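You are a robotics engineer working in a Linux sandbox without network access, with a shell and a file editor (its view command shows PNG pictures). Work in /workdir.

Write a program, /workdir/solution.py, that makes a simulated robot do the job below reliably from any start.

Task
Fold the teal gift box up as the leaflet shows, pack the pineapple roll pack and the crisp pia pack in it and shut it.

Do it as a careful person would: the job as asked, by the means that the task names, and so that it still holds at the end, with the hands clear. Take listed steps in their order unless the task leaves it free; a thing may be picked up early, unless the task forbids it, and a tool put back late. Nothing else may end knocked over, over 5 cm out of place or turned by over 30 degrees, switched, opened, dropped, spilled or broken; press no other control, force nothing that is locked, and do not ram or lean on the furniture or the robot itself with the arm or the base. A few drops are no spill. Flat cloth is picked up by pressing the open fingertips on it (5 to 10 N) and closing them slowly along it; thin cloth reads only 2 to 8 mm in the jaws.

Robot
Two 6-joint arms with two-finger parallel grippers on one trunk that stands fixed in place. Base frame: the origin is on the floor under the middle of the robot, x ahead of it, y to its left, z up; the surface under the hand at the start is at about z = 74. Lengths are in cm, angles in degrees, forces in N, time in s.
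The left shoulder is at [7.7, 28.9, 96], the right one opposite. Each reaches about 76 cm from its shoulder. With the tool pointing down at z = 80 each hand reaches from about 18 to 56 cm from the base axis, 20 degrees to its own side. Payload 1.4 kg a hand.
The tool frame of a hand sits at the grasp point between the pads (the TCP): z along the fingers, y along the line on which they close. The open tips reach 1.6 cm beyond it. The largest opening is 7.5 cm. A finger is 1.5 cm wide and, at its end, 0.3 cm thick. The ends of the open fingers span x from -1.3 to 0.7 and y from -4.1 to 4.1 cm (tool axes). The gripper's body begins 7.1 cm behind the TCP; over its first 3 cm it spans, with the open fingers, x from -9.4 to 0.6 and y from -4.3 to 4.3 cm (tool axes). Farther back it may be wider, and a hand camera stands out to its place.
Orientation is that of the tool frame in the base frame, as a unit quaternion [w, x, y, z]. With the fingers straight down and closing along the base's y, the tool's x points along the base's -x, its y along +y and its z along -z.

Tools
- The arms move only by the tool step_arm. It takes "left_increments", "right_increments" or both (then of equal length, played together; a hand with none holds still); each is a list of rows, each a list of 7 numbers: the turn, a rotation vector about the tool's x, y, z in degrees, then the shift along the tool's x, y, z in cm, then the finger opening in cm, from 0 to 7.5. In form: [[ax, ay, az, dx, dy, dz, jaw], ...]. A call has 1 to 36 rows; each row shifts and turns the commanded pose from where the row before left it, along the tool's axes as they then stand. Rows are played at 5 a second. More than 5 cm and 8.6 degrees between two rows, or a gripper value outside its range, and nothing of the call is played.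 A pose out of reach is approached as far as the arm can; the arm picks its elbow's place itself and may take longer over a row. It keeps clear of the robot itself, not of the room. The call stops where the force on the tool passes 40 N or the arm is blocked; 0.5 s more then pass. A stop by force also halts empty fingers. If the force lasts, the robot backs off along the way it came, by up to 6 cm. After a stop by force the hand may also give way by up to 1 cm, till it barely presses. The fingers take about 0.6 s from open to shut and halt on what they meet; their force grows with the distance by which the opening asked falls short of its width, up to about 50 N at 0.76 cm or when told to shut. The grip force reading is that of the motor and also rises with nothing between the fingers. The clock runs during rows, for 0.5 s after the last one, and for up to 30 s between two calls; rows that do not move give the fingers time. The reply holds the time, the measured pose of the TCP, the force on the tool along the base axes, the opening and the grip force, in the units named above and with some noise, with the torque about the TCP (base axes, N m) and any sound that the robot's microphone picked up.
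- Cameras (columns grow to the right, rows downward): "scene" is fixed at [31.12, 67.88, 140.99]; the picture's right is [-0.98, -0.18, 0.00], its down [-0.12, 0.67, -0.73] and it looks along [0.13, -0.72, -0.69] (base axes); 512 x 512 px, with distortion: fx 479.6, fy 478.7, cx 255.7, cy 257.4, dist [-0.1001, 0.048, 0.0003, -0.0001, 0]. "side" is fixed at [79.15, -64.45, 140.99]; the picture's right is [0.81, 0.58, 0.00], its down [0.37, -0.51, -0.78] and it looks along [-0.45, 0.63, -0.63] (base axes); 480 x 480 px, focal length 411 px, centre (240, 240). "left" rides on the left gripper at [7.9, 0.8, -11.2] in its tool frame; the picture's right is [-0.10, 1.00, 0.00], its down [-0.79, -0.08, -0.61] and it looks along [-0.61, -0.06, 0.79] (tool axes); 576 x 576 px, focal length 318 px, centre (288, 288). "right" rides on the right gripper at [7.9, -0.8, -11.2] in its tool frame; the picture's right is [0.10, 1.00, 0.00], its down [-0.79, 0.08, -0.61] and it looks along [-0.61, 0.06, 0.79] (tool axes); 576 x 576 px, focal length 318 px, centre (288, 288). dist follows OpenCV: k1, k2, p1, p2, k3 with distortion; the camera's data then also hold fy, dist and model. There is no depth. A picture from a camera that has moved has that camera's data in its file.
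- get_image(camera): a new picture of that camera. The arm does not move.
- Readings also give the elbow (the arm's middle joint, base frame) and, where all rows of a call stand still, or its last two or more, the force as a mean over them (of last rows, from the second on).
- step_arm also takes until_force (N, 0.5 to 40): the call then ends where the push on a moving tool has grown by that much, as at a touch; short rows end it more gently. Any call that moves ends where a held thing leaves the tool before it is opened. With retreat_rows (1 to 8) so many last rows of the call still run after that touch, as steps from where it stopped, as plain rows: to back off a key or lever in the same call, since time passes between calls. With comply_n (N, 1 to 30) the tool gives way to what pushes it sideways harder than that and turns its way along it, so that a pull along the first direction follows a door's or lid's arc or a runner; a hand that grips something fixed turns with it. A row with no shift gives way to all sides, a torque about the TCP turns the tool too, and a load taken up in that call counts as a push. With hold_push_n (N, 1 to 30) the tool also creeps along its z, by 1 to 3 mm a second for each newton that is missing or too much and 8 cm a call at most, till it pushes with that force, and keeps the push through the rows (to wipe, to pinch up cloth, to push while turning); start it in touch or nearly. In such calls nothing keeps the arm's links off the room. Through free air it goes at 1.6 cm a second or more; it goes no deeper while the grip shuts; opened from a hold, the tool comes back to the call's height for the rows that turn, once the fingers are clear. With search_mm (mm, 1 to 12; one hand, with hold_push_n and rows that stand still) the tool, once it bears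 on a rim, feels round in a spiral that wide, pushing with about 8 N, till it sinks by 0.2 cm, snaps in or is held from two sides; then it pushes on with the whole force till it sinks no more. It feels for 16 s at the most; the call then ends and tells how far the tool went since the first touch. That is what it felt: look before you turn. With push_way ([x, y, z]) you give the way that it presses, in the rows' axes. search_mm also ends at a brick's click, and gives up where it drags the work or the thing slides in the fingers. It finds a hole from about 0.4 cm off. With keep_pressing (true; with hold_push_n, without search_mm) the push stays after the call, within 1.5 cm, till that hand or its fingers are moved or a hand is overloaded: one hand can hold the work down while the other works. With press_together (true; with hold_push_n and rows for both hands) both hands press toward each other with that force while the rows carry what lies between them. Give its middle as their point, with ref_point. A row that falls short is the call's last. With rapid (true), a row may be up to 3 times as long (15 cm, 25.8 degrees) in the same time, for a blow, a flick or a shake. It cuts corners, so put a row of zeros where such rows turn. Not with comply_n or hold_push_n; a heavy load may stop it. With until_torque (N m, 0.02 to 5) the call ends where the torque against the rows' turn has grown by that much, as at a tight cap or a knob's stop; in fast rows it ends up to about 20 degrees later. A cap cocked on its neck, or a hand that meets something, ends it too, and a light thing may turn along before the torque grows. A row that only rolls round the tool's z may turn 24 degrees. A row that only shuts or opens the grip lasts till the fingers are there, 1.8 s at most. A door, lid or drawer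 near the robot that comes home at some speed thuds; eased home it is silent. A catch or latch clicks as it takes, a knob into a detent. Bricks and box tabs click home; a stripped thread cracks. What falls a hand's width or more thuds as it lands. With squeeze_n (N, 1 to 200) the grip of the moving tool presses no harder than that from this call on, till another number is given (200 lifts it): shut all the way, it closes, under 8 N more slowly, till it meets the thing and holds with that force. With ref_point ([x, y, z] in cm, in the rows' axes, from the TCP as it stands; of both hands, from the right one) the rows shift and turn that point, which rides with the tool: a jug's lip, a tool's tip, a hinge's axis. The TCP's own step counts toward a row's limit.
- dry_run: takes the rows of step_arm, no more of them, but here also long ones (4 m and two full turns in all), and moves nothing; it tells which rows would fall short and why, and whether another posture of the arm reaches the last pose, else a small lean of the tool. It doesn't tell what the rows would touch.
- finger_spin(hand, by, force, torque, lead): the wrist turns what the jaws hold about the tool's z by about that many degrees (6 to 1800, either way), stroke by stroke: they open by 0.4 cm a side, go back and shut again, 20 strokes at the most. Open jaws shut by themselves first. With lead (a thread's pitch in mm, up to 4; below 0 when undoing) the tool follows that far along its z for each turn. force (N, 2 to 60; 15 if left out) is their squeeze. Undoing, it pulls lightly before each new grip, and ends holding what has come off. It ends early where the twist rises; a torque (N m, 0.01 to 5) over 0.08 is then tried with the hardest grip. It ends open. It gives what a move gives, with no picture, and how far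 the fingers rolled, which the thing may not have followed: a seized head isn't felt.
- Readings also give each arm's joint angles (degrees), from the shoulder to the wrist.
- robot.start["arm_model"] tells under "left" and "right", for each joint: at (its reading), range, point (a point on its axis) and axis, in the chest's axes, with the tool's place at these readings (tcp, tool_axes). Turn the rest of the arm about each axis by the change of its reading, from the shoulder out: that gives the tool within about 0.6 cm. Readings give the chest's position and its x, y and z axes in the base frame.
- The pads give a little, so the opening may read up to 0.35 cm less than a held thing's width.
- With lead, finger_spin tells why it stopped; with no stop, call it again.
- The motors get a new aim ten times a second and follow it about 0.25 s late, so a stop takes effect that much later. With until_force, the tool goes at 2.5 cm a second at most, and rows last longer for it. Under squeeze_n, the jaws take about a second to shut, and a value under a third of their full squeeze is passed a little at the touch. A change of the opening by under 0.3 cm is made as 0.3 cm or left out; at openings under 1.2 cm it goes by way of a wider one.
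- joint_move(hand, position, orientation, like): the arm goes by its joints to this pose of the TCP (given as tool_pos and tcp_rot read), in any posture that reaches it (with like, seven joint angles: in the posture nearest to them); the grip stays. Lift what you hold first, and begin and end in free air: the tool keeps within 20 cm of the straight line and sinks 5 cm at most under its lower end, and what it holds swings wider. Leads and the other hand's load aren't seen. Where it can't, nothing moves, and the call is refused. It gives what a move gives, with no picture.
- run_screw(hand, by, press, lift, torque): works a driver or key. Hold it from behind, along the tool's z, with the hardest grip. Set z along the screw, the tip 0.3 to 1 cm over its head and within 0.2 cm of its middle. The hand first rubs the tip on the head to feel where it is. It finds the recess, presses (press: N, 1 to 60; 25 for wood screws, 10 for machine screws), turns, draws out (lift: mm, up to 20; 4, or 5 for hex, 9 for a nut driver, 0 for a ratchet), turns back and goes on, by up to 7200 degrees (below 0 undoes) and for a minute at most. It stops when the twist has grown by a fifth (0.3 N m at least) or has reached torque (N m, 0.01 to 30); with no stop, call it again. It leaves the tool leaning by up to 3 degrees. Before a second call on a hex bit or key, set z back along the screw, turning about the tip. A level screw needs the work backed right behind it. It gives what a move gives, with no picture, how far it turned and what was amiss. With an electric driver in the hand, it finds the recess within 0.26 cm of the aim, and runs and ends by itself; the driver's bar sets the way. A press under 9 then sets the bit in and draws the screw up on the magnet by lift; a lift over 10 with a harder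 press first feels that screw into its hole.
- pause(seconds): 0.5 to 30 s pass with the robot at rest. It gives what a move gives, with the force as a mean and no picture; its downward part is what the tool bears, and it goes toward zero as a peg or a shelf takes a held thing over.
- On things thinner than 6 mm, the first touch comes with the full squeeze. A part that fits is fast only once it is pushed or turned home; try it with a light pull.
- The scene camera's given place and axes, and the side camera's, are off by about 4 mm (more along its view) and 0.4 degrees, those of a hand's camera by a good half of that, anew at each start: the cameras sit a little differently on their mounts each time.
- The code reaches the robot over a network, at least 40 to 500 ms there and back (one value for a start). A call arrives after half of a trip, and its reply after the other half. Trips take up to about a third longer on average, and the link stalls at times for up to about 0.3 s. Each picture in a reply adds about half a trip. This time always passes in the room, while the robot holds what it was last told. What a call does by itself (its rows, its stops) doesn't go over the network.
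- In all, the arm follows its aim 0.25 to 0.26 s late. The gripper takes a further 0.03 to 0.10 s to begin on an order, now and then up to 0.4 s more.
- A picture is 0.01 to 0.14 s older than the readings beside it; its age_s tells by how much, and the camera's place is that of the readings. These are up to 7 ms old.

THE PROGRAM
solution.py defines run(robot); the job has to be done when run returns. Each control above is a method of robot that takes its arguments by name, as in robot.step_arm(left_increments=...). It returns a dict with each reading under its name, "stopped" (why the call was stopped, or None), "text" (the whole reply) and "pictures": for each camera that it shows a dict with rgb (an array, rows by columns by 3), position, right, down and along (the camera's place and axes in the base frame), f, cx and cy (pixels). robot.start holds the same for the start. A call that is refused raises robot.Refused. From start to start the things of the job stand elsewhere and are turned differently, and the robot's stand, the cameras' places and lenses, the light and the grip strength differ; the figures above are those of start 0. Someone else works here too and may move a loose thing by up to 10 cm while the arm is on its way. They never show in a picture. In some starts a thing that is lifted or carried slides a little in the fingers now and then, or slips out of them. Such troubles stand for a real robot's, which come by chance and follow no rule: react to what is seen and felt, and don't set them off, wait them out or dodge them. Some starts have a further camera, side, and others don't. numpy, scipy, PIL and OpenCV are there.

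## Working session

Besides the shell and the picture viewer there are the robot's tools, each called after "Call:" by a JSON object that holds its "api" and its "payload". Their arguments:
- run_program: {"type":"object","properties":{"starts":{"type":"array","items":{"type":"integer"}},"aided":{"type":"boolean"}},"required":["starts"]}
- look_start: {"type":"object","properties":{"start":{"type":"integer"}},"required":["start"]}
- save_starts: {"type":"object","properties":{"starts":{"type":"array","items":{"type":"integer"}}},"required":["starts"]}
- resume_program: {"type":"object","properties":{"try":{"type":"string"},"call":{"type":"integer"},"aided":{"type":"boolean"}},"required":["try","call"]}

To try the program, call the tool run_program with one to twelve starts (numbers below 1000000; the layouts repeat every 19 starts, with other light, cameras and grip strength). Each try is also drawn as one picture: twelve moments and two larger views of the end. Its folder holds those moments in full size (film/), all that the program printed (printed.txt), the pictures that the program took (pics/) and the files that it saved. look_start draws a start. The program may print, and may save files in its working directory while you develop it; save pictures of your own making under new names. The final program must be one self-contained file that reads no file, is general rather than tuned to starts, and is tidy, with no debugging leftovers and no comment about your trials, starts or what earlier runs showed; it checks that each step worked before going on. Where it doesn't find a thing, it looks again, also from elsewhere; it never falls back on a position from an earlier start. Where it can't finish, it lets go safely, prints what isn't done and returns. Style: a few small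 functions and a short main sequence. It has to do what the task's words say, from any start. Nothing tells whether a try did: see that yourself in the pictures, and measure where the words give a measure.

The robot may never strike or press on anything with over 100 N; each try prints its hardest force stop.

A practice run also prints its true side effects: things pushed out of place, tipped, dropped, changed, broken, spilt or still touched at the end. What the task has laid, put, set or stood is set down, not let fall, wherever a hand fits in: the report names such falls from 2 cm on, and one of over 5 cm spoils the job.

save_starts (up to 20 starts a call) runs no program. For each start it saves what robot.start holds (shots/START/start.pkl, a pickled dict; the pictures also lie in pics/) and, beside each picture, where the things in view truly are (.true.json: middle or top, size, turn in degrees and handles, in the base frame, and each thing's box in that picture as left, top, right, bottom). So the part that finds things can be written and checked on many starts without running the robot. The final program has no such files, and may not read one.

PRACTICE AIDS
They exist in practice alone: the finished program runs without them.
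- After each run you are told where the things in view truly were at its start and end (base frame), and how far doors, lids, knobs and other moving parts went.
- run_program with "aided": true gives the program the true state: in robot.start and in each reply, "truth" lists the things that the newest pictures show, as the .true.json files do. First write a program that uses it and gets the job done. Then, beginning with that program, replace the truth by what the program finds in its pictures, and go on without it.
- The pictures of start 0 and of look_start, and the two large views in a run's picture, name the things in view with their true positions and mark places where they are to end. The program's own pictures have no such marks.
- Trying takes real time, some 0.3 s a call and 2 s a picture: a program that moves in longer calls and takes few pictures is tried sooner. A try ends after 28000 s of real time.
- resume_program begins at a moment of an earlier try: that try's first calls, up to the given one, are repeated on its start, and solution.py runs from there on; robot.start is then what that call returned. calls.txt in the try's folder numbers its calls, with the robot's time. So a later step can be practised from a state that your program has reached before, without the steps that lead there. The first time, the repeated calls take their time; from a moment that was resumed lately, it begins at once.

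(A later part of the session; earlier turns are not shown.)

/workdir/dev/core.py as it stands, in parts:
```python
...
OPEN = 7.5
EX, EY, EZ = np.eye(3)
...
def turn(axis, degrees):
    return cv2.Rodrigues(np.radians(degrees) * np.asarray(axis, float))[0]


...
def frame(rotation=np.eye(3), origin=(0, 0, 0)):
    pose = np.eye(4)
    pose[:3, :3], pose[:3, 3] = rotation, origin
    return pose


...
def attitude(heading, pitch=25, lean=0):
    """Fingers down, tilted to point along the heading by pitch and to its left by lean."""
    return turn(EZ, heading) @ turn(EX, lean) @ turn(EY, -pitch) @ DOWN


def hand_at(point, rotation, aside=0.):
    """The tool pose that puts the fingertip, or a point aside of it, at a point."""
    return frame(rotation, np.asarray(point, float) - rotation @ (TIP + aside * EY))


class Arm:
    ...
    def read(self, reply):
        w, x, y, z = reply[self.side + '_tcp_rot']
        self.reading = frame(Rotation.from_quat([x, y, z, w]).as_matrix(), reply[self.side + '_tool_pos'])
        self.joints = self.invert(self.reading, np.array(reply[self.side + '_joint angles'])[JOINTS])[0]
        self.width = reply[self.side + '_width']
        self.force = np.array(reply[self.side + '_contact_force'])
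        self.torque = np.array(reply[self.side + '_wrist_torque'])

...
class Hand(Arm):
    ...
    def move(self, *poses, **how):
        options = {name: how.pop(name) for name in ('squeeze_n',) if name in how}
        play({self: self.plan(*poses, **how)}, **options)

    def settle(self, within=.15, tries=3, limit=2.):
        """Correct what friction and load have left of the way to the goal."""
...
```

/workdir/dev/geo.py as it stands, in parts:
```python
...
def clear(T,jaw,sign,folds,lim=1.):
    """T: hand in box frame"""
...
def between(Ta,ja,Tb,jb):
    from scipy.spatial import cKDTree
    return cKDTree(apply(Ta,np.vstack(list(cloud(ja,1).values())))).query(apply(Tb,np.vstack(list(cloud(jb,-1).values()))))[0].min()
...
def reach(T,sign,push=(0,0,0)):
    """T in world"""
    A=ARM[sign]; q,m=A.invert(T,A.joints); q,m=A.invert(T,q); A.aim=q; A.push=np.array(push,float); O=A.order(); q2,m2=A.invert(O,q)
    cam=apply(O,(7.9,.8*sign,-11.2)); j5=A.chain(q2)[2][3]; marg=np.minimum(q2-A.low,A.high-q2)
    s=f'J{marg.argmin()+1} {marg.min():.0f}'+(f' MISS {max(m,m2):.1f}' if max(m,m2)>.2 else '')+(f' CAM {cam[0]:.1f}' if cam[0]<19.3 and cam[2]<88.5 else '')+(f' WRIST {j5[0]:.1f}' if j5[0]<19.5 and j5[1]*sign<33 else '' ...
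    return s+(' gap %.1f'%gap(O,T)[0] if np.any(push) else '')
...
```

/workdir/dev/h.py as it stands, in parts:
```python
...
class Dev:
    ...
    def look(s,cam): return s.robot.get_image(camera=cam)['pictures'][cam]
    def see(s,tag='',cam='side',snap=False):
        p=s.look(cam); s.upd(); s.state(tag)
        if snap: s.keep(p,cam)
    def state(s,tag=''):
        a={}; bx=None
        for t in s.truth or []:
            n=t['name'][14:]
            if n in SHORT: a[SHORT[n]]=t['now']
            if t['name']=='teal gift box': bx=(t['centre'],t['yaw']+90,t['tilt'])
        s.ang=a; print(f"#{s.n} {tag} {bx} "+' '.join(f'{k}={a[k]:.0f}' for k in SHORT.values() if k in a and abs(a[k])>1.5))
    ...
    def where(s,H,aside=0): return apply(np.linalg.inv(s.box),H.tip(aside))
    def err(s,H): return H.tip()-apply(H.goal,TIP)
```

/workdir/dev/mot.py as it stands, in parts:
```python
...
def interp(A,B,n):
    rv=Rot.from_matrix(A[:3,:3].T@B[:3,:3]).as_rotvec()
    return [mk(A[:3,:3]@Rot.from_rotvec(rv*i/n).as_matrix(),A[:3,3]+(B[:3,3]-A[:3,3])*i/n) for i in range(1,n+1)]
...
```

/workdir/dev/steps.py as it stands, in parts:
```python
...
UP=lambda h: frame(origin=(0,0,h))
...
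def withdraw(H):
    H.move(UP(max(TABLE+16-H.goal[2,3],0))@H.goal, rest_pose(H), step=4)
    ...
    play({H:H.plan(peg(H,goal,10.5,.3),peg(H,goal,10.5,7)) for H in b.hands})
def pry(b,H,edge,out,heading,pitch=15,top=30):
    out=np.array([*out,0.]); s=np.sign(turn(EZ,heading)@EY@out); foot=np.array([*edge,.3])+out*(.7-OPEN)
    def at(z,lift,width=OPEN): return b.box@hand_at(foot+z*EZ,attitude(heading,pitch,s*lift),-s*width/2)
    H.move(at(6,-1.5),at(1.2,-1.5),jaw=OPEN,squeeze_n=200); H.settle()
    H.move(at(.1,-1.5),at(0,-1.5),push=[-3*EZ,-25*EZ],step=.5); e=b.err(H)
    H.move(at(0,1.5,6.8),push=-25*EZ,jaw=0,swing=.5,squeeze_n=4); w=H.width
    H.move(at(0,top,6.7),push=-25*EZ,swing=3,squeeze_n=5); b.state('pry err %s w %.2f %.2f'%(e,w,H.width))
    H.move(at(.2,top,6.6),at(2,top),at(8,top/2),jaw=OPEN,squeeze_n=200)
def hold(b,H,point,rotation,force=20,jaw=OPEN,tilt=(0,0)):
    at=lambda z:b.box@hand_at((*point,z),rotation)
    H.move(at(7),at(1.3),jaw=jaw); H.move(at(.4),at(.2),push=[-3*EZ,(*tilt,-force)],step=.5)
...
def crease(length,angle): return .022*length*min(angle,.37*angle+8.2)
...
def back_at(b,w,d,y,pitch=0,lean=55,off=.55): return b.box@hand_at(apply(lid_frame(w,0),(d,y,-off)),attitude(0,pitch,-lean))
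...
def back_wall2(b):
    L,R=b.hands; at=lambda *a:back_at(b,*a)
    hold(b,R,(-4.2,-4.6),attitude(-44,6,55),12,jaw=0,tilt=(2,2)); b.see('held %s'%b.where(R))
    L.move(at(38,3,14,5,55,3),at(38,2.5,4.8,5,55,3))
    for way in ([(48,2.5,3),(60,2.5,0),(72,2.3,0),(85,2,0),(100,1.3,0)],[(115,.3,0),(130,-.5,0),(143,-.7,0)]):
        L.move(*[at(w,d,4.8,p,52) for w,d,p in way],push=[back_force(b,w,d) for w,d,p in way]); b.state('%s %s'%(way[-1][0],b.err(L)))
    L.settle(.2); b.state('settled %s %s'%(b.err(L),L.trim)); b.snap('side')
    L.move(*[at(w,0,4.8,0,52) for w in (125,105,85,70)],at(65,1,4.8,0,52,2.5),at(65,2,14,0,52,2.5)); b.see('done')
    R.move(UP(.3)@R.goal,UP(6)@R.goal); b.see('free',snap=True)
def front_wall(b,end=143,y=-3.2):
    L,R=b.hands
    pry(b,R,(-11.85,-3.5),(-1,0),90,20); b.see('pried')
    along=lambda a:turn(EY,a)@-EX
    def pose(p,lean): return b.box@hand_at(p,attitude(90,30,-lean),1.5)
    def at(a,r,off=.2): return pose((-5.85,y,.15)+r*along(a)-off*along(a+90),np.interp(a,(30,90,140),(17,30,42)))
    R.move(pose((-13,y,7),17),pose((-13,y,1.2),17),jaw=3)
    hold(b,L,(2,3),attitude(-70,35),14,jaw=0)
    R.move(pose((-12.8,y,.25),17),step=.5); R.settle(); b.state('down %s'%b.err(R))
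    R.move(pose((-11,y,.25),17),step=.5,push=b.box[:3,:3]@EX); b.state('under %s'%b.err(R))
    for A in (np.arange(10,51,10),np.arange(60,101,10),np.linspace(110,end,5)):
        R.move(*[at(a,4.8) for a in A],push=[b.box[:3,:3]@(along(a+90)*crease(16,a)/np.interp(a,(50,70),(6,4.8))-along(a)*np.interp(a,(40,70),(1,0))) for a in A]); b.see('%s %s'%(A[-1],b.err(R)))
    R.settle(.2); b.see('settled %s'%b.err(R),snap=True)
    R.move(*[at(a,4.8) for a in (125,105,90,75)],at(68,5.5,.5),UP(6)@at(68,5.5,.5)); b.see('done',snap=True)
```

Call:
{"api": "resume_program", "payload": {"try": "046_start0", "call": 72, "aided": true}}

```text
start 0: the program ran to its end; ended at 136 s after 28 calls; force stops 0; side effects: gift mailer is still touched; picture: runs/047_start0/film.png
truly, at the start (base frame, cm): teal gift box middle [40.6, -2.6, 74.1], turned -77.0 degrees; pineapple roll pack middle [43.1, 26.3, 74.9], turned -55.0 degrees; teal gift box inside top [41.0, -2.5, 74.3], turned -77.0 degrees; crisp pia pack middle [38.5, -33.0, 74.9], turned 35.0 degrees; teal gift box right front ear middle [34.4, -14.9, 74.1], turned to -0.0 degrees (shut 90.0, open 0.0); teal gift box left front ear middle [29.7, 5.8, 74.1], turned to -0.0 degrees (shut 90.0, open 0.0); teal gift box left wall top middle [37.3, 11.8, 74.1], turned to 0.0 degrees (shut 90.0, open 0.0); teal gift box right outer wall middle [43.1, -13.7, 74.1], turned to -0.0 degrees (shut 90.0, open 0.0); teal gift box left outer wall middle [38.1, 8.5, 74.1], turned to -0.0 degrees (shut 90.0, open 0.0); teal gift box left inner wall middle [36.6, 15.0, 74.1], turned to 0.0 degrees (shut 90.0, open 0.0); teal gift box right wall top middle [43.9, -17.0, 74.1], turned to 0.0 degrees (shut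 90.0, open 0.0); teal gift box right inner wall middle [44.6, -20.3, 74.1], turned to 0.0 degrees (shut 90.0, open 0.0); teal gift box front wall middle [31.9, -4.6, 74.1], turned to 0.0 degrees (shut 90.0, open 0.0); teal gift box right back ear middle [51.6, -11.0, 74.1], turned to 0.0 degrees (shut 90.0, open 0.0); teal gift box left back ear middle [46.9, 9.7, 74.1], turned to 0.0 degrees (shut 90.0, open 0.0); teal gift box back wall middle [49.4, -0.6, 74.1], turned to -0.0 degrees (shut 90.0, open 0.0)
truly, at the end (base frame, cm): teal gift box middle [40.5, -1.4, 74.1], turned -93.0 degrees; pineapple roll pack middle [43.2, 26.3, 74.9], turned -53.0 degrees; teal gift box inside top [40.9, -1.4, 74.3], turned -93.0 degrees; crisp pia pack middle [38.5, -33.0, 74.9], turned 35.0 degrees; teal gift box back wall middle [47.3, -1.8, 77.1], turned to 72.9 degrees (shut 90.0, open 0.0); teal gift box front wall middle [31.7, -0.9, 74.4], turned to 5.3 degrees (shut 90.0, open 0.0); teal gift box left outer wall middle [41.2, 10.0, 74.2], turned to 0.1 degrees (shut 90.0, open 0.0); teal gift box left back ear middle [48.0, 8.8, 76.9], turned to -1.3 degrees (shut 90.0, open 0.0); teal gift box right front ear middle [31.1, -11.5, 74.4], turned to 0.6 degrees (shut 90.0, open 0.0); teal gift box left wall top middle [41.4, 13.3, 74.2], turned to -0.0 degrees (shut 90.0, open 0.0); teal gift box left front ear middle [32.4, 9.7, 74.4], turned to 0.0 degrees (shut 90.0, open 0.0); teal gift box right outer wall middle [39.9, -12.8, 74.2], turned to 0.0 degrees (shut 90.0, open 0.0); teal gift box lid middle [49.9, -2.0, 85.5], turned to -0.0 degrees (shut 90.0, open 0.0); teal gift box left lid wing middle [49.6, 7.3, 85.8], turned to 25.3 degrees (shut 90.0, open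 0.0); teal gift box left inner wall middle [41.6, 16.7, 74.2], turned to -0.0 degrees (shut 90.0, open 0.0); teal gift box right wall top middle [39.7, -16.2, 74.2], turned to 0.0 degrees (shut 90.0, open 0.0)
truly, parts that move: teal gift box right front ear turns from 90 (shut) to 0 (open) degrees: -0 at the start, -0 to 0.6 on the way, 0.6 at the end; teal gift box left front ear turns from 90 (shut) to 0 (open) degrees: -0 at the start, -0 to -0 on the way, 0 at the end; teal gift box left wall top turns from 90 (shut) to 0 (open) degrees: 0 at the start, 0 to 0 on the way, -0 at the end; teal gift box right outer wall turns from 90 (shut) to 0 (open) degrees: -0 at the start, -0 to -0 on the way, 0 at the end; teal gift box left outer wall turns from 90 (shut) to 0 (open) degrees: -0 at the start, -0 to 0.2 on the way, 0.1 at the end; teal gift box left inner wall turns from 90 (shut) to 0 (open) degrees: 0 at the start, 0 to 0 on the way, -0 at the end; teal gift box right wall top turns from 90 (shut) to 0 (open) degrees: 0 at the start, 0 to 0 on the way, 0 at the end; teal gift box right inner wall turns from 90 (shut) to 0 (open) degrees: 0 at the start, 0 to 0 on the way, 0 at the end
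resume 122.5 122.5
#74 down [-12.67  -3.14   0.15] [-3.5 -4.2  6.1] ([40.1, -1.1, 74.1], -6.0, 0) F=4 B=73 LW=25
#77 under [-12.52  -3.26   0.08] [-6.3 -3.1  8. ] ([40.1, -1.1, 74.1], -6.0, 0) F=4 B=73 LW=25
#80 4 [-11.82  -3.36   0.33] [-4.6  0.8 -2.5] ([40.2, -1.2, 74.1], -6.0, 0) F=4 B=73 LW=25
#82 8 [-11.77  -3.36   0.38] [-4.5  0.  -2.7] ([40.2, -1.2, 74.1], -6.0, 0) F=4 B=73 LW=25
#84 12 [-11.73  -3.36   0.71] [-3.7  0.3 -3.6] ([40.2, -1.2, 74.1], -6.0, 0) F=8 B=73 LW=25
#87 16 [-11.56  -3.56   1.01] [-3.6  0.2 -3.8] ([40.3, -1.3, 74.1], -5.0, 0) F=10 B=73 LW=25
#89 22 [-11.37  -3.72   1.4 ] [-3.1  0.9 -4.4] ([40.4, -1.3, 74.1], -4.0, 0) F=13 B=73 LW=25
#91 30 [-9.55 -2.89  3.21] [-0.4 -0.1 -1.2] ([40.5, -1.4, 74.1], -3.0, 0) F=5 B=73 LW=25
#94 40 [-9.01 -3.62  3.59] [ 1.6  1.9 -1.9] ([40.5, -1.4, 74.1], -3.0, 0) F=5 B=73 LW=25
#96 50 [-8.25 -3.32  4.32] [ 2.4  0.8 -1.8] ([40.5, -1.4, 74.1], -3.0, 0) F=5 B=73 LW=25
#98 60 [-7.43 -3.44  4.86] [ 0.7  3.  -2.1] ([40.5, -1.4, 74.1], -3.0, 0) F=5 B=73 LW=25
#100 75 [-6.53 -3.53  5.24] [ 0.4  3.9 -1. ] ([40.5, -1.4, 74.1], -3.0, 0) F=5 B=73 LW=25
```

```bash
cd /workdir
cat > /tmp/g1.py <<'E'
from geo import *
F={'back':74,'left wing':25,'right wing':-6}
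B=frame(origin=(40,0,74))
for s in (1,-1):
 for pt,att in (((2.5,1),(90,40,0)),((3,1),(90,45,0)),((3,1),(80,42,0)),((3.5,1),(75,42,0)),((2,1),(100,40,0))):
  TH=hand_at((pt[0],s*pt[1],.3),attitude(-s*att[0],att[1])); print(s,pt,att,reach(B@TH,s,(0,0,-12)),clear(TH,0,s,F,1.5))
  o=[]
  for hd,p,l in ((90,30,42),(90,40,42),(90,40,48),(70,40,42)):
    TP=hand_at((-2,-s*1.5,3),attitude(s*hd,p,-s*l),s*1.2)
    o.append('%.1f %s'%(between(TH,0,TP,2.4) if s>0 else between(TP,2.4,TH,0),reach(B@TP,-s,(2,0,-3))[:-8]))
  print('    ',o)
E
dev/py /tmp/g1.py
```

```text
1 (2.5, 1) (90, 40, 0) J5 55 gap 6.5 body/back 0.9, body/lid 0.8, body/left wing 0.8
     ['1.8 J3 34', '1.8 J3 28', '1.9 J3 26', '1.6 J3 33']
1 (3, 1) (90, 45, 0) J5 51 gap 6.8 body/back 0.2, body/lid 0.1, body/left back ear 1.0, body/left wing -0.1
     ['2.4 J3 34', '2.4 J3 28', '2.6 J3 26', '2.3 J3 33']
1 (3, 1) (80, 42, 0) J5 58 gap 7.2 body/back 1.2, body/lid 1.2, body/left back ear 1.5, body/left wing 1.1
     ['2.0 J3 34', '2.5 J3 28', '2.6 J3 26', '1.8 J3 33']
1 (3.5, 1) (75, 42, 0) J5 60 gap 7.5 body/back 1.3, body/lid 1.3, body/left back ear 1.4, body/left wing 1.0
     ['2.2 J3 34', '2.7 J3 28', '3.1 J3 26', '2.1 J3 33']
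1 (2, 1) (100, 40, 0) J6 50 gap 6.0 body/back 0.7, body/lid 0.4, body/left wing 0.5, cam/left back ear 0.9
     ['1.1 J3 34', '1.2 J3 28', '1.4 J3 26', '1.4 J3 33']
-1 (2.5, 1) (90, 40, 0) J5 55 gap 6.5 body/back 0.9, body/lid 0.8, body/right wing 1.0
     ['1.8 J3 34', '1.8 J3 28', '1.9 J3 26', '1.6 J3 33']
-1 (3, 1) (90, 45, 0) J5 51 gap 6.8 body/back 0.2, body/lid 0.1, body/right back ear 1.0, body/right wing 0.2
     ['2.4 J3 34', '2.4 J3 28', '2.6 J3 26', '2.3 J3 33']
-1 (3, 1) (80, 42, 0) J5 58 gap 7.2 body/back 1.2, body/lid 1.2, body/right back ear 1.5, body/right wing 1.2
     ['2.0 J3 34', '2.5 J3 28', '2.6 J3 26', '1.8 J3 33']
-1 (3.5, 1) (75, 42, 0) J5 60 gap 7.5 body/back 1.3, body/lid 1.3, body/right back ear 1.4, body/right wing 1.3
     ['2.2 J3 34', '2.7 J3 28', '3.1 J3 26', '2.1 J3 33']
-1 (2, 1) (100, 40, 0) J6 50 gap 6.0 body/back 0.7, body/lid 0.4, body/right wing 0.7, cam/right back ear 0.9
     ['1.1 J3 34', '1.2 J3 28', '1.4 J3 26', '1.4 J3 33']
```

```bash
cd /workdir; python3 - <<'E'
s=open('dev/steps.py').read(); s=s[:s.index('def front_wall')]
s+='''def front_wall(b,end=143,y=-2,fine=False):
    L,R=b.hands; Rb=b.box[:3,:3]
    along=lambda a:turn(EY,a)@-EX
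    def pose(p,lean,pitch=25): return b.box@hand_at(p,attitude(90,pitch,-lean),1.2)
    def at(a,r,off=.1): return pose((-5.85,y,.15)+r*along(a)-off*along(a+90),np.interp(a,(30,90,140),(17,32,46)),np.interp(a,(60,120),(25,40)))
    def rep(t): b.look('right'); b.state('%s %s %s'%(t,b.where(R,1.2),R.force))
    R.move(pose((-12.8,y,7),17),pose((-12.8,y,1.2),17),jaw=2.4)
    hold(b,L,(3.3,1),attitude(-75,42),13,jaw=0)
    R.move(pose((-12.8,y,.1),17),step=.5,push=-1.5*EZ); rep('down')
    R.move(pose((-11.5,y,.1),17),step=.5,push=Rb@(4,0,-1.5),rest=2); rep('edge')
    for A in ([0],[6],[12],[18],[26],[35],[45]) if fine else (np.arange(0,51,5),):
        R.move(*[at(a,5.6) for a in A],push=[Rb@(along(a+90)*crease(16,a)/6-along(a)*3.5) for a in A]); rep(A[-1])
    for A in (np.arange(60,101,10),np.linspace(110,end,5)):
        R.move(*[at(a,np.interp(a,(50,90),(5.6,4.8))) for a in A],push=[Rb@(along(a+90)*crease(16,a)/np.interp(a,(50,90),(6,4.8))-along(a)*np.interp(a,(50,90),(3,0))) for a in A]); rep(A[-1])
    R.settle(.2); b.see('settled %s'%b.err(R),snap=True)
    R.move(*[at(a,4.8) for a in (125,105,90,75)],at(68,5.5,.5),UP(6)@at(68,5.5,.5)); b.see('done',snap=True)
'''
open('dev/steps.py','w').write(s)
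E
cat > solution.py <<'E'
import sys; sys.path.insert(0,'/workdir/dev')
from h import *; from steps import *
def run(robot):
    b=Dev(robot,parent='044'); L,R=b.hands
    withdraw(L); b.see(); front_wall(b,fine=True)
E
```

```text
(no output)
```

Call:
{"api": "resume_program", "payload": {"try": "044_start0", "call": 57, "aided": true}}

```text
start 0: the program ran to its end; ended at 126 s after 33 calls; force stops 0; side effects: gift mailer is still touched; picture: runs/048_start0/film.png
truly, at the start (base frame, cm): teal gift box middle [40.6, -2.6, 74.1], turned -77.0 degrees; pineapple roll pack middle [43.1, 26.3, 74.9], turned -55.0 degrees; teal gift box inside top [41.0, -2.5, 74.3], turned -77.0 degrees; crisp pia pack middle [38.5, -33.0, 74.9], turned 35.0 degrees; teal gift box right front ear middle [34.4, -14.9, 74.1], turned to -0.0 degrees (shut 90.0, open 0.0); teal gift box left front ear middle [29.7, 5.8, 74.1], turned to -0.0 degrees (shut 90.0, open 0.0); teal gift box left wall top middle [37.3, 11.8, 74.1], turned to 0.0 degrees (shut 90.0, open 0.0); teal gift box right outer wall middle [43.1, -13.7, 74.1], turned to -0.0 degrees (shut 90.0, open 0.0); teal gift box left outer wall middle [38.1, 8.5, 74.1], turned to -0.0 degrees (shut 90.0, open 0.0); teal gift box left inner wall middle [36.6, 15.0, 74.1], turned to 0.0 degrees (shut 90.0, open 0.0); teal gift box right wall top middle [43.9, -17.0, 74.1], turned to 0.0 degrees (shut 90.0, open 0.0); teal gift box right inner wall middle [44.6, -20.3, 74.1], turned to 0.0 degrees (shut 90.0, open 0.0); teal gift box front wall middle [31.9, -4.6, 74.1], turned to 0.0 degrees (shut 90.0, open 0.0); teal gift box right back ear middle [51.6, -11.0, 74.1], turned to 0.0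 degrees (shut 90.0, open 0.0); teal gift box left back ear middle [46.9, 9.7, 74.1], turned to 0.0 degrees (shut 90.0, open 0.0); teal gift box back wall middle [49.4, -0.6, 74.1], turned to -0.0 degrees (shut 90.0, open 0.0)
truly, at the end (base frame, cm): teal gift box middle [40.4, -1.3, 74.1], turned -95.0 degrees; pineapple roll pack middle [43.2, 26.3, 74.9], turned -53.0 degrees; teal gift box inside top [40.8, -1.3, 74.3], turned -95.0 degrees; crisp pia pack middle [38.5, -33.0, 74.9], turned 35.0 degrees; teal gift box back wall middle [47.1, -1.9, 77.1], turned to 74.5 degrees (shut 90.0, open 0.0); teal gift box left back ear middle [48.1, 8.7, 76.9], turned to -1.3 degrees (shut 90.0, open 0.0); teal gift box left outer wall middle [41.4, 10.1, 74.2], turned to 0.1 degrees (shut 90.0, open 0.0); teal gift box lid middle [49.5, -2.1, 85.6], turned to -0.0 degrees (shut 90.0, open 0.0); teal gift box front wall middle [31.5, -0.5, 74.2], turned to 0.7 degrees (shut 90.0, open 0.0); teal gift box right back ear middle [46.2, -12.4, 76.9], turned to -1.3 degrees (shut 90.0, open 0.0); teal gift box left wall top middle [41.7, 13.5, 74.2], turned to -0.0 degrees (shut 90.0, open 0.0); teal gift box left lid wing middle [49.4, 7.2, 85.9], turned to 25.3 degrees (shut 90.0, open 0.0); teal gift box right outer wall middle [39.4, -12.6, 74.2], turned to 0.0 degrees (shut 90.0, open 0.0); teal gift box left front ear middle [32.6, 10.1, 74.2], turned to 0.0 degrees (shut 90.0, open 0.0); teal gift box right front ear middle [30.7, -11.1, 74.2], turned to 0.6 degrees (shut 90.0, open 0.0); teal gift box right lid wing middle [48.8, -11.5, 85.6], turned to -5.5 degrees (shut 90.0, open 0.0)
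truly, parts that move: teal gift box right front ear turns from 90 (shut) to 0 (open) degrees: -0 at the start, -0 to 0.6 on the way, 0.6 at the end; teal gift box left front ear turns from 90 (shut) to 0 (open) degrees: -0 at the start, -0 to -0 on the way, 0 at the end; teal gift box left wall top turns from 90 (shut) to 0 (open) degrees: 0 at the start, 0 to 0 on the way, -0 at the end; teal gift box right outer wall turns from 90 (shut) to 0 (open) degrees: -0 at the start, -0 to -0 on the way, 0 at the end; teal gift box left outer wall turns from 90 (shut) to 0 (open) degrees: -0 at the start, -0 to 0.2 on the way, 0.1 at the end; teal gift box left inner wall turns from 90 (shut) to 0 (open) degrees: 0 at the start, 0 to 0 on the way, -0 at the end; teal gift box right wall top turns from 90 (shut) to 0 (open) degrees: 0 at the start, 0 to 0 on the way, 0 at the end; teal gift box right inner wall turns from 90 (shut) to 0 (open) degrees: 0 at the start, 0 to 0 on the way, 0 at the end
resume 93.3 93.3
#59  ([40.2, -1.1, 74.1], -6.0, 0) B=76 LW=25 RW=-6
#64 down [-13.07  -2.44   0.11] [-0.2 -1.8  7. ] ([40.2, -1.1, 74.1], -6.0, 0) B=76 LW=25 RW=-6
#66 edge [-11.98  -2.61   0.16] [-8.3 -2.7  5.6] ([40.2, -1.1, 74.1], -6.0, 0) B=75 LW=25 RW=-6
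#68 0 [-11.96  -2.59   0.18] [-8.2 -3.8  6.5] ([40.2, -1.1, 74.1], -6.0, 0) B=75 LW=25 RW=-6
#70 6 [-11.89  -2.56   0.33] [-4.7 -1.3 -2.6] ([40.2, -1.2, 74.1], -6.0, 0) B=75 LW=25 RW=-6
#72 12 [-11.73  -2.7    0.68] [-3.4  0.3 -3.2] ([40.3, -1.2, 74.2], -5.0, 0) F=4 B=75 LW=25 RW=-6
#74 18 [-9.74 -1.84  2.43] [-0.3 -0.1 -2. ] ([40.4, -1.3, 74.1], -5.0, 0) B=74 LW=25 RW=-6
#76 26 [-9.26 -1.55  3.24] [-1.   0.4 -2. ] ([40.4, -1.3, 74.1], -5.0, 0) B=74 LW=25 RW=-6
#78 35 [-8.63 -1.89  3.95] [-0.5  0.  -2.1] ([40.4, -1.3, 74.1], -5.0, 0) B=74 LW=25 RW=-6
#80 45 [-8.42 -2.26  4.43] [ 3.   3.4 -0.9] ([40.4, -1.3, 74.1], -5.0, 0) B=74 LW=25
#82 100 [-3.87 -2.32  5.5 ] [0.1 1.  1.6] ([40.4, -1.3, 74.1], -5.0, 0) B=74 LW=25
#84 143.0 [-2.22 -3.51  1.69] [-1.9 -0.7  3.4] ([40.4, -1.3, 74.1], -5.0, 0) B=74 LW=25
#88 settled [-0.28 -0.16 -0.19] ([40.4, -1.3, 74.1], -5.0, 0) B=74 LW=25
#90 done ([40.4, -1.3, 74.1], -5.0, 0) B=74 LW=25 RW=-6
```

```bash
cd /workdir; cat > solution.py <<'E'
import sys; sys.path.insert(0,'/workdir/dev')
from h import *; from steps import *
def pryv(b,H,edge,out,heading,name,pitch=15,sq=5,F=25,tops=(8,14,20,26,32,38)):
    out=np.array([*out,0.]); s=np.sign(turn(EZ,heading)@EY@out); foot=np.array([*edge,.3])+out*(.7-OPEN)
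    def at(z,lift,width=OPEN): return b.box@hand_at(foot+z*EZ,attitude(heading,pitch,s*lift),-s*width/2)
    H.move(at(6,-1.5),at(1.2,-1.5),jaw=OPEN,squeeze_n=200); H.settle()
    H.move(at(.1,-1.5),at(0,-1.5),push=[-3*EZ,-F*EZ],step=.5)
    H.move(at(0,1.5,6.8),push=-F*EZ,jaw=0,swing=.5,squeeze_n=4); o=[H.width]
    for top in tops:
        H.move(at(0,top,6.7),push=-F*EZ,swing=3,squeeze_n=sq); g=b.last[H.side+'_gripper_force']; b.look(H.side)
        a=[t['now'] for t in b.truth if t['name'].endswith(name)]; o.append('%d: w%.1f g%.1f %s'%(top,H.width,g,a))
        if H.width<5: break
    H.move(at(.2,top,6.6),at(2,top),at(8,top/2),jaw=OPEN,squeeze_n=200); b.see('sq %s F %s %s'%(sq,F,o))
def run(robot):
    b=Dev(robot,parent='041'); L,R=b.hands
    withdraw(L); withdraw(R); b.see()
    pryv(b,R,(-11.85,-3),(-1,0),90,'front wall',sq=8)
    pryv(b,R,(0,-20.9),(0,-1),0,'right inner wall',sq=7,F=20,pitch=20); withdraw(R)
    pryv(b,L,(0,20.9),(0,1),0,'left inner wall',sq=5,F=15,pitch=20)
E
```

```text
(no output)
```

Call:
{"api": "resume_program", "payload": {"try": "041_start0", "call": 43, "aided": true}}

```text
start 0: the program ran to its end; ended at 145 s after 60 calls; force stops 0; side effects: none; picture: runs/049_start0/film.png
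truly, at the start (base frame, cm): teal gift box middle [40.6, -2.6, 74.1], turned -77.0 degrees; pineapple roll pack middle [43.1, 26.3, 74.9], turned -55.0 degrees; teal gift box inside top [41.0, -2.5, 74.3], turned -77.0 degrees; crisp pia pack middle [38.5, -33.0, 74.9], turned 35.0 degrees; teal gift box right front ear middle [34.4, -14.9, 74.1], turned to -0.0 degrees (shut 90.0, open 0.0); teal gift box left front ear middle [29.7, 5.8, 74.1], turned to -0.0 degrees (shut 90.0, open 0.0); teal gift box left wall top middle [37.3, 11.8, 74.1], turned to 0.0 degrees (shut 90.0, open 0.0); teal gift box right outer wall middle [43.1, -13.7, 74.1], turned to -0.0 degrees (shut 90.0, open 0.0); teal gift box left outer wall middle [38.1, 8.5, 74.1], turned to -0.0 degrees (shut 90.0, open 0.0); teal gift box left inner wall middle [36.6, 15.0, 74.1], turned to 0.0 degrees (shut 90.0, open 0.0); teal gift box right wall top middle [43.9, -17.0, 74.1], turned to 0.0 degrees (shut 90.0, open 0.0); teal gift box right inner wall middle [44.6, -20.3, 74.1], turned to 0.0 degrees (shut 90.0, open 0.0); teal gift box front wall middle [31.9, -4.6, 74.1], turned to 0.0 degrees (shut 90.0, open 0.0); teal gift box right back ear middle [51.6, -11.0, 74.1], turned to 0.0 degrees (shut 90.0, open 0.0); teal gift box left back ear middle [46.9, 9.7, 74.1], turned to 0.0 degrees (shut 90.0, open 0.0); teal gift box back wall middle [49.4, -0.6, 74.1], turned to -0.0 degrees (shut 90.0, open 0.0)
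truly, at the end (base frame, cm): teal gift box middle [39.3, -0.3, 74.2], turned -88.0 degrees; pineapple roll pack middle [43.2, 26.3, 74.9], turned -54.0 degrees; teal gift box inside top [39.7, -0.3, 74.3], turned -88.0 degrees; crisp pia pack middle [38.5, -33.0, 74.9], turned 35.0 degrees; teal gift box left inner wall middle [38.7, 17.7, 74.8], turned to 11.4 degrees (shut 90.0, open 0.0); teal gift box left wall top middle [38.8, 14.5, 74.2], turned to 0.1 degrees (shut 90.0, open 0.0); teal gift box left outer wall middle [38.9, 11.1, 74.2], turned to -0.0 degrees (shut 90.0, open 0.0); teal gift box left back ear middle [47.1, 10.6, 75.9], turned to 0.1 degrees (shut 90.0, open 0.0); teal gift box left front ear middle [30.3, 10.0, 75.1], turned to 0.0 degrees (shut 90.0, open 0.0); teal gift box left lid wing middle [53.7, 9.4, 82.2], turned to 25.2 degrees (shut 90.0, open 0.0); teal gift box back wall middle [47.6, 0.0, 76.0], turned to 37.5 degrees (shut 90.0, open 0.0); teal gift box front wall middle [30.5, -0.6, 75.1], turned to 18.2 degrees (shut 90.0, open 0.0); teal gift box lid middle [54.5, 0.2, 81.4], turned to 0.4 degrees (shut 90.0, open 0.0); teal gift box right inner wall middle [39.8, -18.3, 74.9], turned to 13.4 degrees (shut 90.0, open 0.0); teal gift box right wall top middle [39.7, -15.1, 74.2], turned to 0.4 degrees (shut 90.0, open 0.0); teal gift box right front ear middle [30.9, -11.2, 75.1], turned to 0.0 degrees (shut 90.0, open 0.0)
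truly, parts that move: teal gift box right front ear turns from 90 (shut) to 0 (open) degrees: -0 at the start, -0 to -0 on the way, 0 at the end; teal gift box left front ear turns from 90 (shut) to 0 (open) degrees: -0 at the start, -0 to -0 on the way, 0 at the end; teal gift box left wall top turns from 90 (shut) to 0 (open) degrees: 0 at the start, 0 to 14.2 on the way, 0.1 at the end; teal gift box right outer wall turns from 90 (shut) to 0 (open) degrees: -0 at the start, -0.1 to -0 on the way, -0 at the end; teal gift box left outer wall turns from 90 (shut) to 0 (open) degrees: -0 at the start, -0.1 to -0 on the way, -0 at the end; teal gift box left inner wall turns from 90 (shut) to 0 (open) degrees: 0 at the start, 0 to 33.8 on the way, 11.4 at the end; teal gift box right wall top turns from 90 (shut) to 0 (open) degrees: 0 at the start, 0 to 14.1 on the way, 0.4 at the end; teal gift box right inner wall turns from 90 (shut) to 0 (open) degrees: 0 at the start, 0 to 36.9 on the way, 13.4 at the end
resume 75.3 75.3
#46  ([39.3, -0.3, 74.1], 2.0, 0) LW=25
#63 sq 8 F 25 [6.89, '8: w6.8 g9.7 [11.1]', '14: w6.8 g7.6 [17.4]', '20: w6.8 g4.9 [24.5]', '26: w6.7 g7.1 [31.4]', '32: w6.5 g6.3 [38.5]', '38: w6.4 g4.3 [44.8]'] ([39.2, -0.3, 74.1], 2.0, 0) F=18 B=38
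#82 sq 7 F 20 [6.89, '8: w6.9 g5.1 [4.8]', '14: w6.6 g9.0 [8.7]', '20: w6.6 g8.4 [12.1]', '26: w6.6 g5.8 [15.2]', '32: w6.2 g5.9 [21.8]', '38: w6.0 g10.1 [36.9]'] ([39.3, -0.3, 74.2], 2.0, 0) F=18 B=38 RI=13
#103 sq 5 F 15 [6.67, '8: w6.6 g6.4 [4.8]', '14: w6.6 g4.7 [8.4]', '20: w6.6 g3.3 [11.6]', '26: w6.3 g5.4 [14.9]', '32: w6.3 g4.6 [21.4]', '38: w5.9 g5.6 [33.8]'] ([39.3, -0.3, 74.2], 2.0, 0) F=18 B=38 LI=11 RI=13 LW=25
```

```bash
cd /workdir
python3 - <<'E'
s=open('dev/steps.py').read(); s=s[:s.index('def front_wall')]
s+='''def front_wall(b,end=143,y=-2):
    L,R=b.hands; Rb=b.box[:3,:3]
    along=lambda a:turn(EY,a)@-EX
    def pose(p,lean,pitch=25): return b.box@hand_at(p,attitude(90,pitch,-lean),1.2)
    def at(a,r,off=.1): return pose((-5.85,y,.15)+r*along(a)-off*along(a+90),np.interp(a,(30,90,140),(19,32,46)),np.interp(a,(60,120),(25,40)))
    def rep(t): b.look('right'); b.state('%s %s %s'%(t,b.where(R,1.2),R.force))
    R.move(pose((-13,y,7),17),pose((-13,y,1.5),17),jaw=2.4)
    hold(b,L,(2.8,1.3),attitude(-75,42),13,jaw=0)
    R.move(pose((-12.8,y,.4),17),step=.5); R.settle(.3,1); rep('down')
    for A in ([3,10,20,30],[40,50,60,70],[80,90,100,110],np.linspace(120,end,4)):
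        R.move(*[at(a,4.8) for a in A],step=1,push=[Rb@(along(a+90)*crease(16,a)/np.interp(a,(50,90),(6,4.8))-along(a)*np.interp(a,(50,90),(1.5,0))) for a in A]); rep(A[-1])
    R.settle(.2); b.see('settled %s'%b.err(R),snap=True)
    R.move(*[at(a,4.8) for a in (125,105,90,75)],at(68,5.5,.5),UP(6)@at(68,5.5,.5)); b.see('done',snap=True)
'''
s=s.replace("def pry(b,H,edge,out,heading,pitch=15,top=30):","def pry(b,H,edge,out,heading,pitch=15,top=38):").replace("swing=3,squeeze_n=5)","swing=3,squeeze_n=8)")
open('dev/steps.py','w').write(s)
E
cat > /tmp/g1.py <<'E'
from geo import *
print(clear(hand_at((-4.2,-4.6,.2),attitude(-44,6,55)),0,-1,{'front':18,'back':38,'right inner':13},2))
E
dev/py /tmp/g1.py; tail -4 runs/049*/calls.txt | cut -c1-100
cat > solution.py <<'E'
import sys; sys.path.insert(0,'/workdir/dev')
from h import *; from steps import *
def run(robot):
    b=Dev(robot,parent='049'); L,R=b.hands
    withdraw(L); b.see(); back_wall2(b); withdraw(L); b.see(); front_wall(b)
E
```

```text
tip/front 0.6, finger/front 0.4, finger/right front ear 1.0, body/table 1.5, body/right front ear -0.1, body/right inner 1.0
100 142.7 s step_arm
101 142.7 s get_image
102 144.9 s step_arm
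103 145.0 s get_image
```

```bash
cd /workdir; cat > /tmp/g1.py <<'E'
from geo import *
from steps import *
B=frame(origin=(39.5,0,74))
class b: box=np.eye(4)
TL=back_at(b,143,-.7,4.8,0,52)
for pt in ((-4.2,-4.6),(-3.5,-4.6),(-3.5,-3.5),(-4.8,-3.5)):
 for att in ((-44,6,55),(-44,6,50),(-44,0,50),(-35,6,50),(-55,0,52),(-30,12,52)):
  T=hand_at((*pt,.2),attitude(*att))
  print(pt,att,reach(B@T,-1,(2,2,-12)),'%.1f'%between(TL,0,T,0),clear(T,0,-1,{'front':18,'back':143,'right inner':13},.8))
E
dev/py /tmp/g1.py
```

```text
(-4.2, -4.6) (-44, 6, 55) J3 18 gap 6.7 11.1 tip/front 0.6, finger/front 0.4, body/right front ear -0.1, body/right wing -0.1
(-4.2, -4.6) (-44, 6, 50) J3 19 gap 6.4 11.1 tip/front 0.6, finger/front 0.6, finger/right wing 0.1, body/lid 0.4, body/right front ear 0.2, body/right wing -0.1
(-4.2, -4.6) (-44, 0, 50) J3 22 gap 5.9 11.1 tip/front 0.7, finger/front 0.6, finger/right wing 0.1, body/lid 0.4, body/right front ear 0.4, body/right wing -0.1
(-4.2, -4.6) (-35, 6, 50) J3 23 gap 5.8 11.1 tip/front 0.8, finger/front 0.7, finger/right wing -0.1, body/lid 0.4, body/right front ear 0.5, body/right wing -0.1
(-4.2, -4.6) (-55, 0, 52) J3 18 gap 6.8 11.1 tip/front 0.5, finger/front 0.5, body/lid 0.8, body/right front ear -0.0, body/right wing -0.1
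(-4.2, -4.6) (-30, 12, 52) J3 21 gap 6.1 11.1 tip/front 0.7, finger/front 0.6, finger/right wing -0.1, body/lid 0.7, body/right front ear 0.1, body/right wing -0.1
(-3.5, -4.6) (-44, 6, 55) J3 19 gap 6.8 10.7 finger/front 0.8, finger/right wing 0.5, body/right front ear -0.1, body/right wing -0.1
(-3.5, -4.6) (-44, 6, 50) J3 21 gap 6.5 10.7 finger/right wing -0.1, body/lid 0.1, body/right front ear 0.4, body/right wing -0.1
(-3.5, -4.6) (-44, 0, 50) J3 23 gap 6.0 10.7 finger/right wing -0.1, body/lid 0.0, body/right front ear 0.7, body/right wing -0.1, motor/right wing 0.8
(-3.5, -4.6) (-35, 6, 50) J3 24 gap 5.8 10.7 finger/right wing -0.1, body/lid 0.1, body/right front ear 0.8, body/right wing -0.1, motor/right wing 0.7
(-3.5, -4.6) (-55, 0, 52) J3 19 gap 6.8 10.8 finger/right wing 0.8, body/lid 0.4, body/right front ear -0.0, body/right wing -0.1
(-3.5, -4.6) (-30, 12, 52) J3 22 gap 6.1 10.7 finger/right wing -0.1, body/lid 0.4, body/right front ear 0.3, body/right wing -0.1
(-3.5, -3.5) (-44, 6, 55) J3 21 gap 7.0 9.9 finger/front 0.8, finger/right wing 0.0, body/lid 0.3, body/right front ear -0.1, body/right wing -0.1
(-3.5, -3.5) (-44, 6, 50) J3 22 gap 6.7 9.9 finger/right wing -0.1, body/lid -0.1, body/tuck 0.1, body/right front ear 0.4, body/right wing -0.1
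(-3.5, -3.5) (-44, 0, 50) J3 24 gap 6.2 9.9 finger/right wing -0.1, body/lid -0.1, body/right front ear 0.7, body/right wing -0.1, motor/right wing 0.4
(-3.5, -3.5) (-35, 6, 50) J3 25 gap 6.1 9.8 finger/right wing -0.1, body/lid -0.1, body/tuck 0.8, body/right front ear 0.8, body/right wing -0.1, motor/right wing 0.3
(-3.5, -3.5) (-55, 0, 52) J3 20 gap 7.0 9.9 finger/right wing 0.3, body/front 0.7, body/lid -0.0, body/tuck 0.4, body/right front ear -0.0, body/right wing -0.1
(-3.5, -3.5) (-30, 12, 52) J3 23 gap 6.3 9.8 finger/right wing -0.1, body/lid -0.0, body/tuck 0.7, body/right front ear 0.3, body/right wing -0.1, motor/right wing 0.6
(-4.8, -3.5) (-44, 6, 55) J3 18 gap 6.9 10.6 tip/front 0.1, finger/front 0.2, finger/right wing 0.6, body/right front ear -0.1, body/right wing -0.1
(-4.8, -3.5) (-44, 6, 50) J3 20 gap 6.5 10.6 tip/front 0.2, finger/front 0.3, finger/right wing -0.1, body/lid 0.1, body/tuck 0.7, body/right front ear 0.3, body/right wing -0.1
(-4.8, -3.5) (-44, 0, 50) J3 22 gap 6.1 10.6 tip/front 0.3, finger/front 0.4, finger/right wing -0.1, body/lid 0.1, body/tuck 0.6, body/right front ear 0.3, body/right wing -0.1
(-4.8, -3.5) (-35, 6, 50) J3 23 gap 6.0 10.6 tip/front 0.3, finger/front 0.4, finger/right wing -0.1, body/lid 0.0, body/tuck 0.7, body/right front ear 0.3, body/right wing -0.1
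(-4.8, -3.5) (-55, 0, 52) J3 18 gap 6.9 10.6 tip/front 0.2, finger/front 0.2, body/front 0.8, body/lid 0.7, body/right front ear -0.1, body/right wing -0.1
(-4.8, -3.5) (-30, 12, 52) J3 21 gap 6.2 10.6 tip/front 0.2, finger/front 0.3, finger/right wing -0.1, body/lid 0.3, body/right front ear -0.1, body/right wing -0.1
```

```bash
cd /workdir; sed -i 's/attitude(-44,6,55),12/attitude(-42,2,54),12/' dev/steps.py
```

```text
(no output)
```

Call:
{"api": "resume_program", "payload": {"try": "049_start0", "call": 102, "aided": true}}

```text
start 0: the program ran to its end; ended at 195 s after 37 calls; force stops 0; side effects: gift mailer is still touched; picture: runs/050_start0/film.png
truly, at the start (base frame, cm): teal gift box middle [40.6, -2.6, 74.1], turned -77.0 degrees; pineapple roll pack middle [43.1, 26.3, 74.9], turned -55.0 degrees; teal gift box inside top [41.0, -2.5, 74.3], turned -77.0 degrees; crisp pia pack middle [38.5, -33.0, 74.9], turned 35.0 degrees; teal gift box right front ear middle [34.4, -14.9, 74.1], turned to -0.0 degrees (shut 90.0, open 0.0); teal gift box left front ear middle [29.7, 5.8, 74.1], turned to -0.0 degrees (shut 90.0, open 0.0); teal gift box left wall top middle [37.3, 11.8, 74.1], turned to 0.0 degrees (shut 90.0, open 0.0); teal gift box right outer wall middle [43.1, -13.7, 74.1], turned to -0.0 degrees (shut 90.0, open 0.0); teal gift box left outer wall middle [38.1, 8.5, 74.1], turned to -0.0 degrees (shut 90.0, open 0.0); teal gift box left inner wall middle [36.6, 15.0, 74.1], turned to 0.0 degrees (shut 90.0, open 0.0); teal gift box right wall top middle [43.9, -17.0, 74.1], turned to 0.0 degrees (shut 90.0, open 0.0); teal gift box right inner wall middle [44.6, -20.3, 74.1], turned to 0.0 degrees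 (shut 90.0, open 0.0); teal gift box front wall middle [31.9, -4.6, 74.1], turned to 0.0 degrees (shut 90.0, open 0.0); teal gift box right back ear middle [51.6, -11.0, 74.1], turned to 0.0 degrees (shut 90.0, open 0.0); teal gift box left back ear middle [46.9, 9.7, 74.1], turned to 0.0 degrees (shut 90.0, open 0.0); teal gift box back wall middle [49.4, -0.6, 74.1], turned to -0.0 degrees (shut 90.0, open 0.0)
truly, at the end (base frame, cm): teal gift box middle [41.1, 0.7, 74.1], turned -67.0 degrees; pineapple roll pack middle [43.2, 26.3, 74.9], turned -54.0 degrees; teal gift box inside top [41.5, 0.8, 74.3], turned -67.0 degrees; crisp pia pack middle [38.5, -33.0, 74.9], turned 35.0 degrees; teal gift box back wall middle [48.5, 3.8, 76.4], turned to 46.0 degrees (shut 90.0, open 0.0); teal gift box front wall middle [33.2, -2.6, 75.6], turned to 29.3 degrees (shut 90.0, open 0.0); teal gift box left outer wall middle [36.7, 11.2, 74.2], turned to 0.7 degrees (shut 90.0, open 0.0); teal gift box left back ear middle [44.3, 13.5, 76.3], turned to 1.3 degrees (shut 90.0, open 0.0); teal gift box left front ear middle [29.2, 7.2, 75.6], turned to 0.0 degrees (shut 90.0, open 0.0); teal gift box left wall top middle [35.4, 14.3, 74.2], turned to 0.1 degrees (shut 90.0, open 0.0); teal gift box right outer wall middle [45.5, -9.9, 74.2], turned to 0.6 degrees (shut 90.0, open 0.0); teal gift box right back ear middle [52.5, -6.1, 76.3], turned to 0.0 degrees (shut 90.0, open 0.0); teal gift box right front ear middle [37.4, -12.4, 75.6], turned to 0.0 degrees (shut 90.0, open 0.0); teal gift box lid middle [54.1, 6.1, 82.7], turned to -0.1 degrees (shut 90.0, open 0.0); teal gift box left inner wall middle [34.1, 17.3, 74.9], turned to 11.4 degrees (shut 90.0, open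 0.0); teal gift box right wall top middle [46.8, -13.0, 74.2], turned to 0.4 degrees (shut 90.0, open 0.0)
truly, parts that move: teal gift box right front ear turns from 90 (shut) to 0 (open) degrees: -0 at the start, -0 to -0 on the way, 0 at the end; teal gift box left front ear turns from 90 (shut) to 0 (open) degrees: -0 at the start, -0 to -0 on the way, 0 at the end; teal gift box left wall top turns from 90 (shut) to 0 (open) degrees: 0 at the start, 0 to 14.2 on the way, 0.1 at the end; teal gift box right outer wall turns from 90 (shut) to 0 (open) degrees: -0 at the start, -0.1 to 0.6 on the way, 0.6 at the end; teal gift box left outer wall turns from 90 (shut) to 0 (open) degrees: -0 at the start, -0.1 to 0.7 on the way, 0.7 at the end; teal gift box left inner wall turns from 90 (shut) to 0 (open) degrees: 0 at the start, 0 to 33.8 on the way, 11.4 at the end; teal gift box right wall top turns from 90 (shut) to 0 (open) degrees: 0 at the start, 0 to 14.1 on the way, 0.4 at the end; teal gift box right inner wall turns from 90 (shut) to 0 (open) degrees: 0 at the start, 0 to 36.9 on the way, 13.4 at the end
resume 144.9 144.9
#104  ([39.3, -0.3, 74.2], 2.0, 0) LI=11 RI=13 LW=25
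#107 held [-4.11 -4.53  0.07] ([39.3, -0.3, 74.1], 2.0, 0) F=18 B=38 RI=13
#109 100 [ 0.43  0.28 -0.03] ([39.3, -0.3, 74.1], 1.0, 0) F=18 B=93 RI=13 LW=25
#110 143 [ 0.69  0.58 -0.68] ([37.7, 0.3, 74.1], 13.0, 0) F=18 B=100 RI=13 LW=25
#113 settled [-0.33  0.06  0.07] [ 0.46 -0.62  0.28  1.78 -3.62  0.44] ([37.1, 0.4, 74.1], 18.0, 0) F=18 B=102 RI=13 LW=25
#116 done ([37.1, 0.4, 74.1], 18.0, 0) F=18 B=51 RI=13 LW=25
#118 free ([37.1, 0.4, 74.1], 18.0, 0) F=18 B=50 RI=13 LW=25
#120  ([37.0, 0.1, 74.2], 16.0, 0) F=18 B=48 RI=13
#125 down [-12.65  -2.11   0.45] [-1.   0.2  2. ] ([37.1, 0.1, 74.1], 16.0, 0) F=11 B=48 LI=11 LW=25
#127 30 [-10.75  -2.17   2.06] [-2.6  0.2 -4.3] ([37.2, 0.1, 74.1], 16.0, 0) F=30 B=48 LI=11 LW=25
#129 70 [-9.1  -2.91  3.43] [-1.4  1.5 -2.6] ([37.8, -0.2, 74.1], 18.0, 0) F=46 B=48 LI=11 LW=25
#131 110 [-6.45 -3.04  2.59] [-3.8 -1.6  2. ] ([38.1, -0.2, 74.1], 19.0, 0) F=60 B=48 LW=25
#133 143.0 [-4.9  -3.3   0.22] [-10.9  -8.5  14.1] ([38.4, -0.2, 74.2], 20.0, 0) F=53 B=48 LW=25
#137 settled [-1.16 -1.61 -2.12] ([39.5, -0.1, 74.4], 21.0, 3) F=49 B=47 LW=25
#139 done ([41.1, 0.7, 74.1], 23.0, 0) F=29 B=46 LI=11
```

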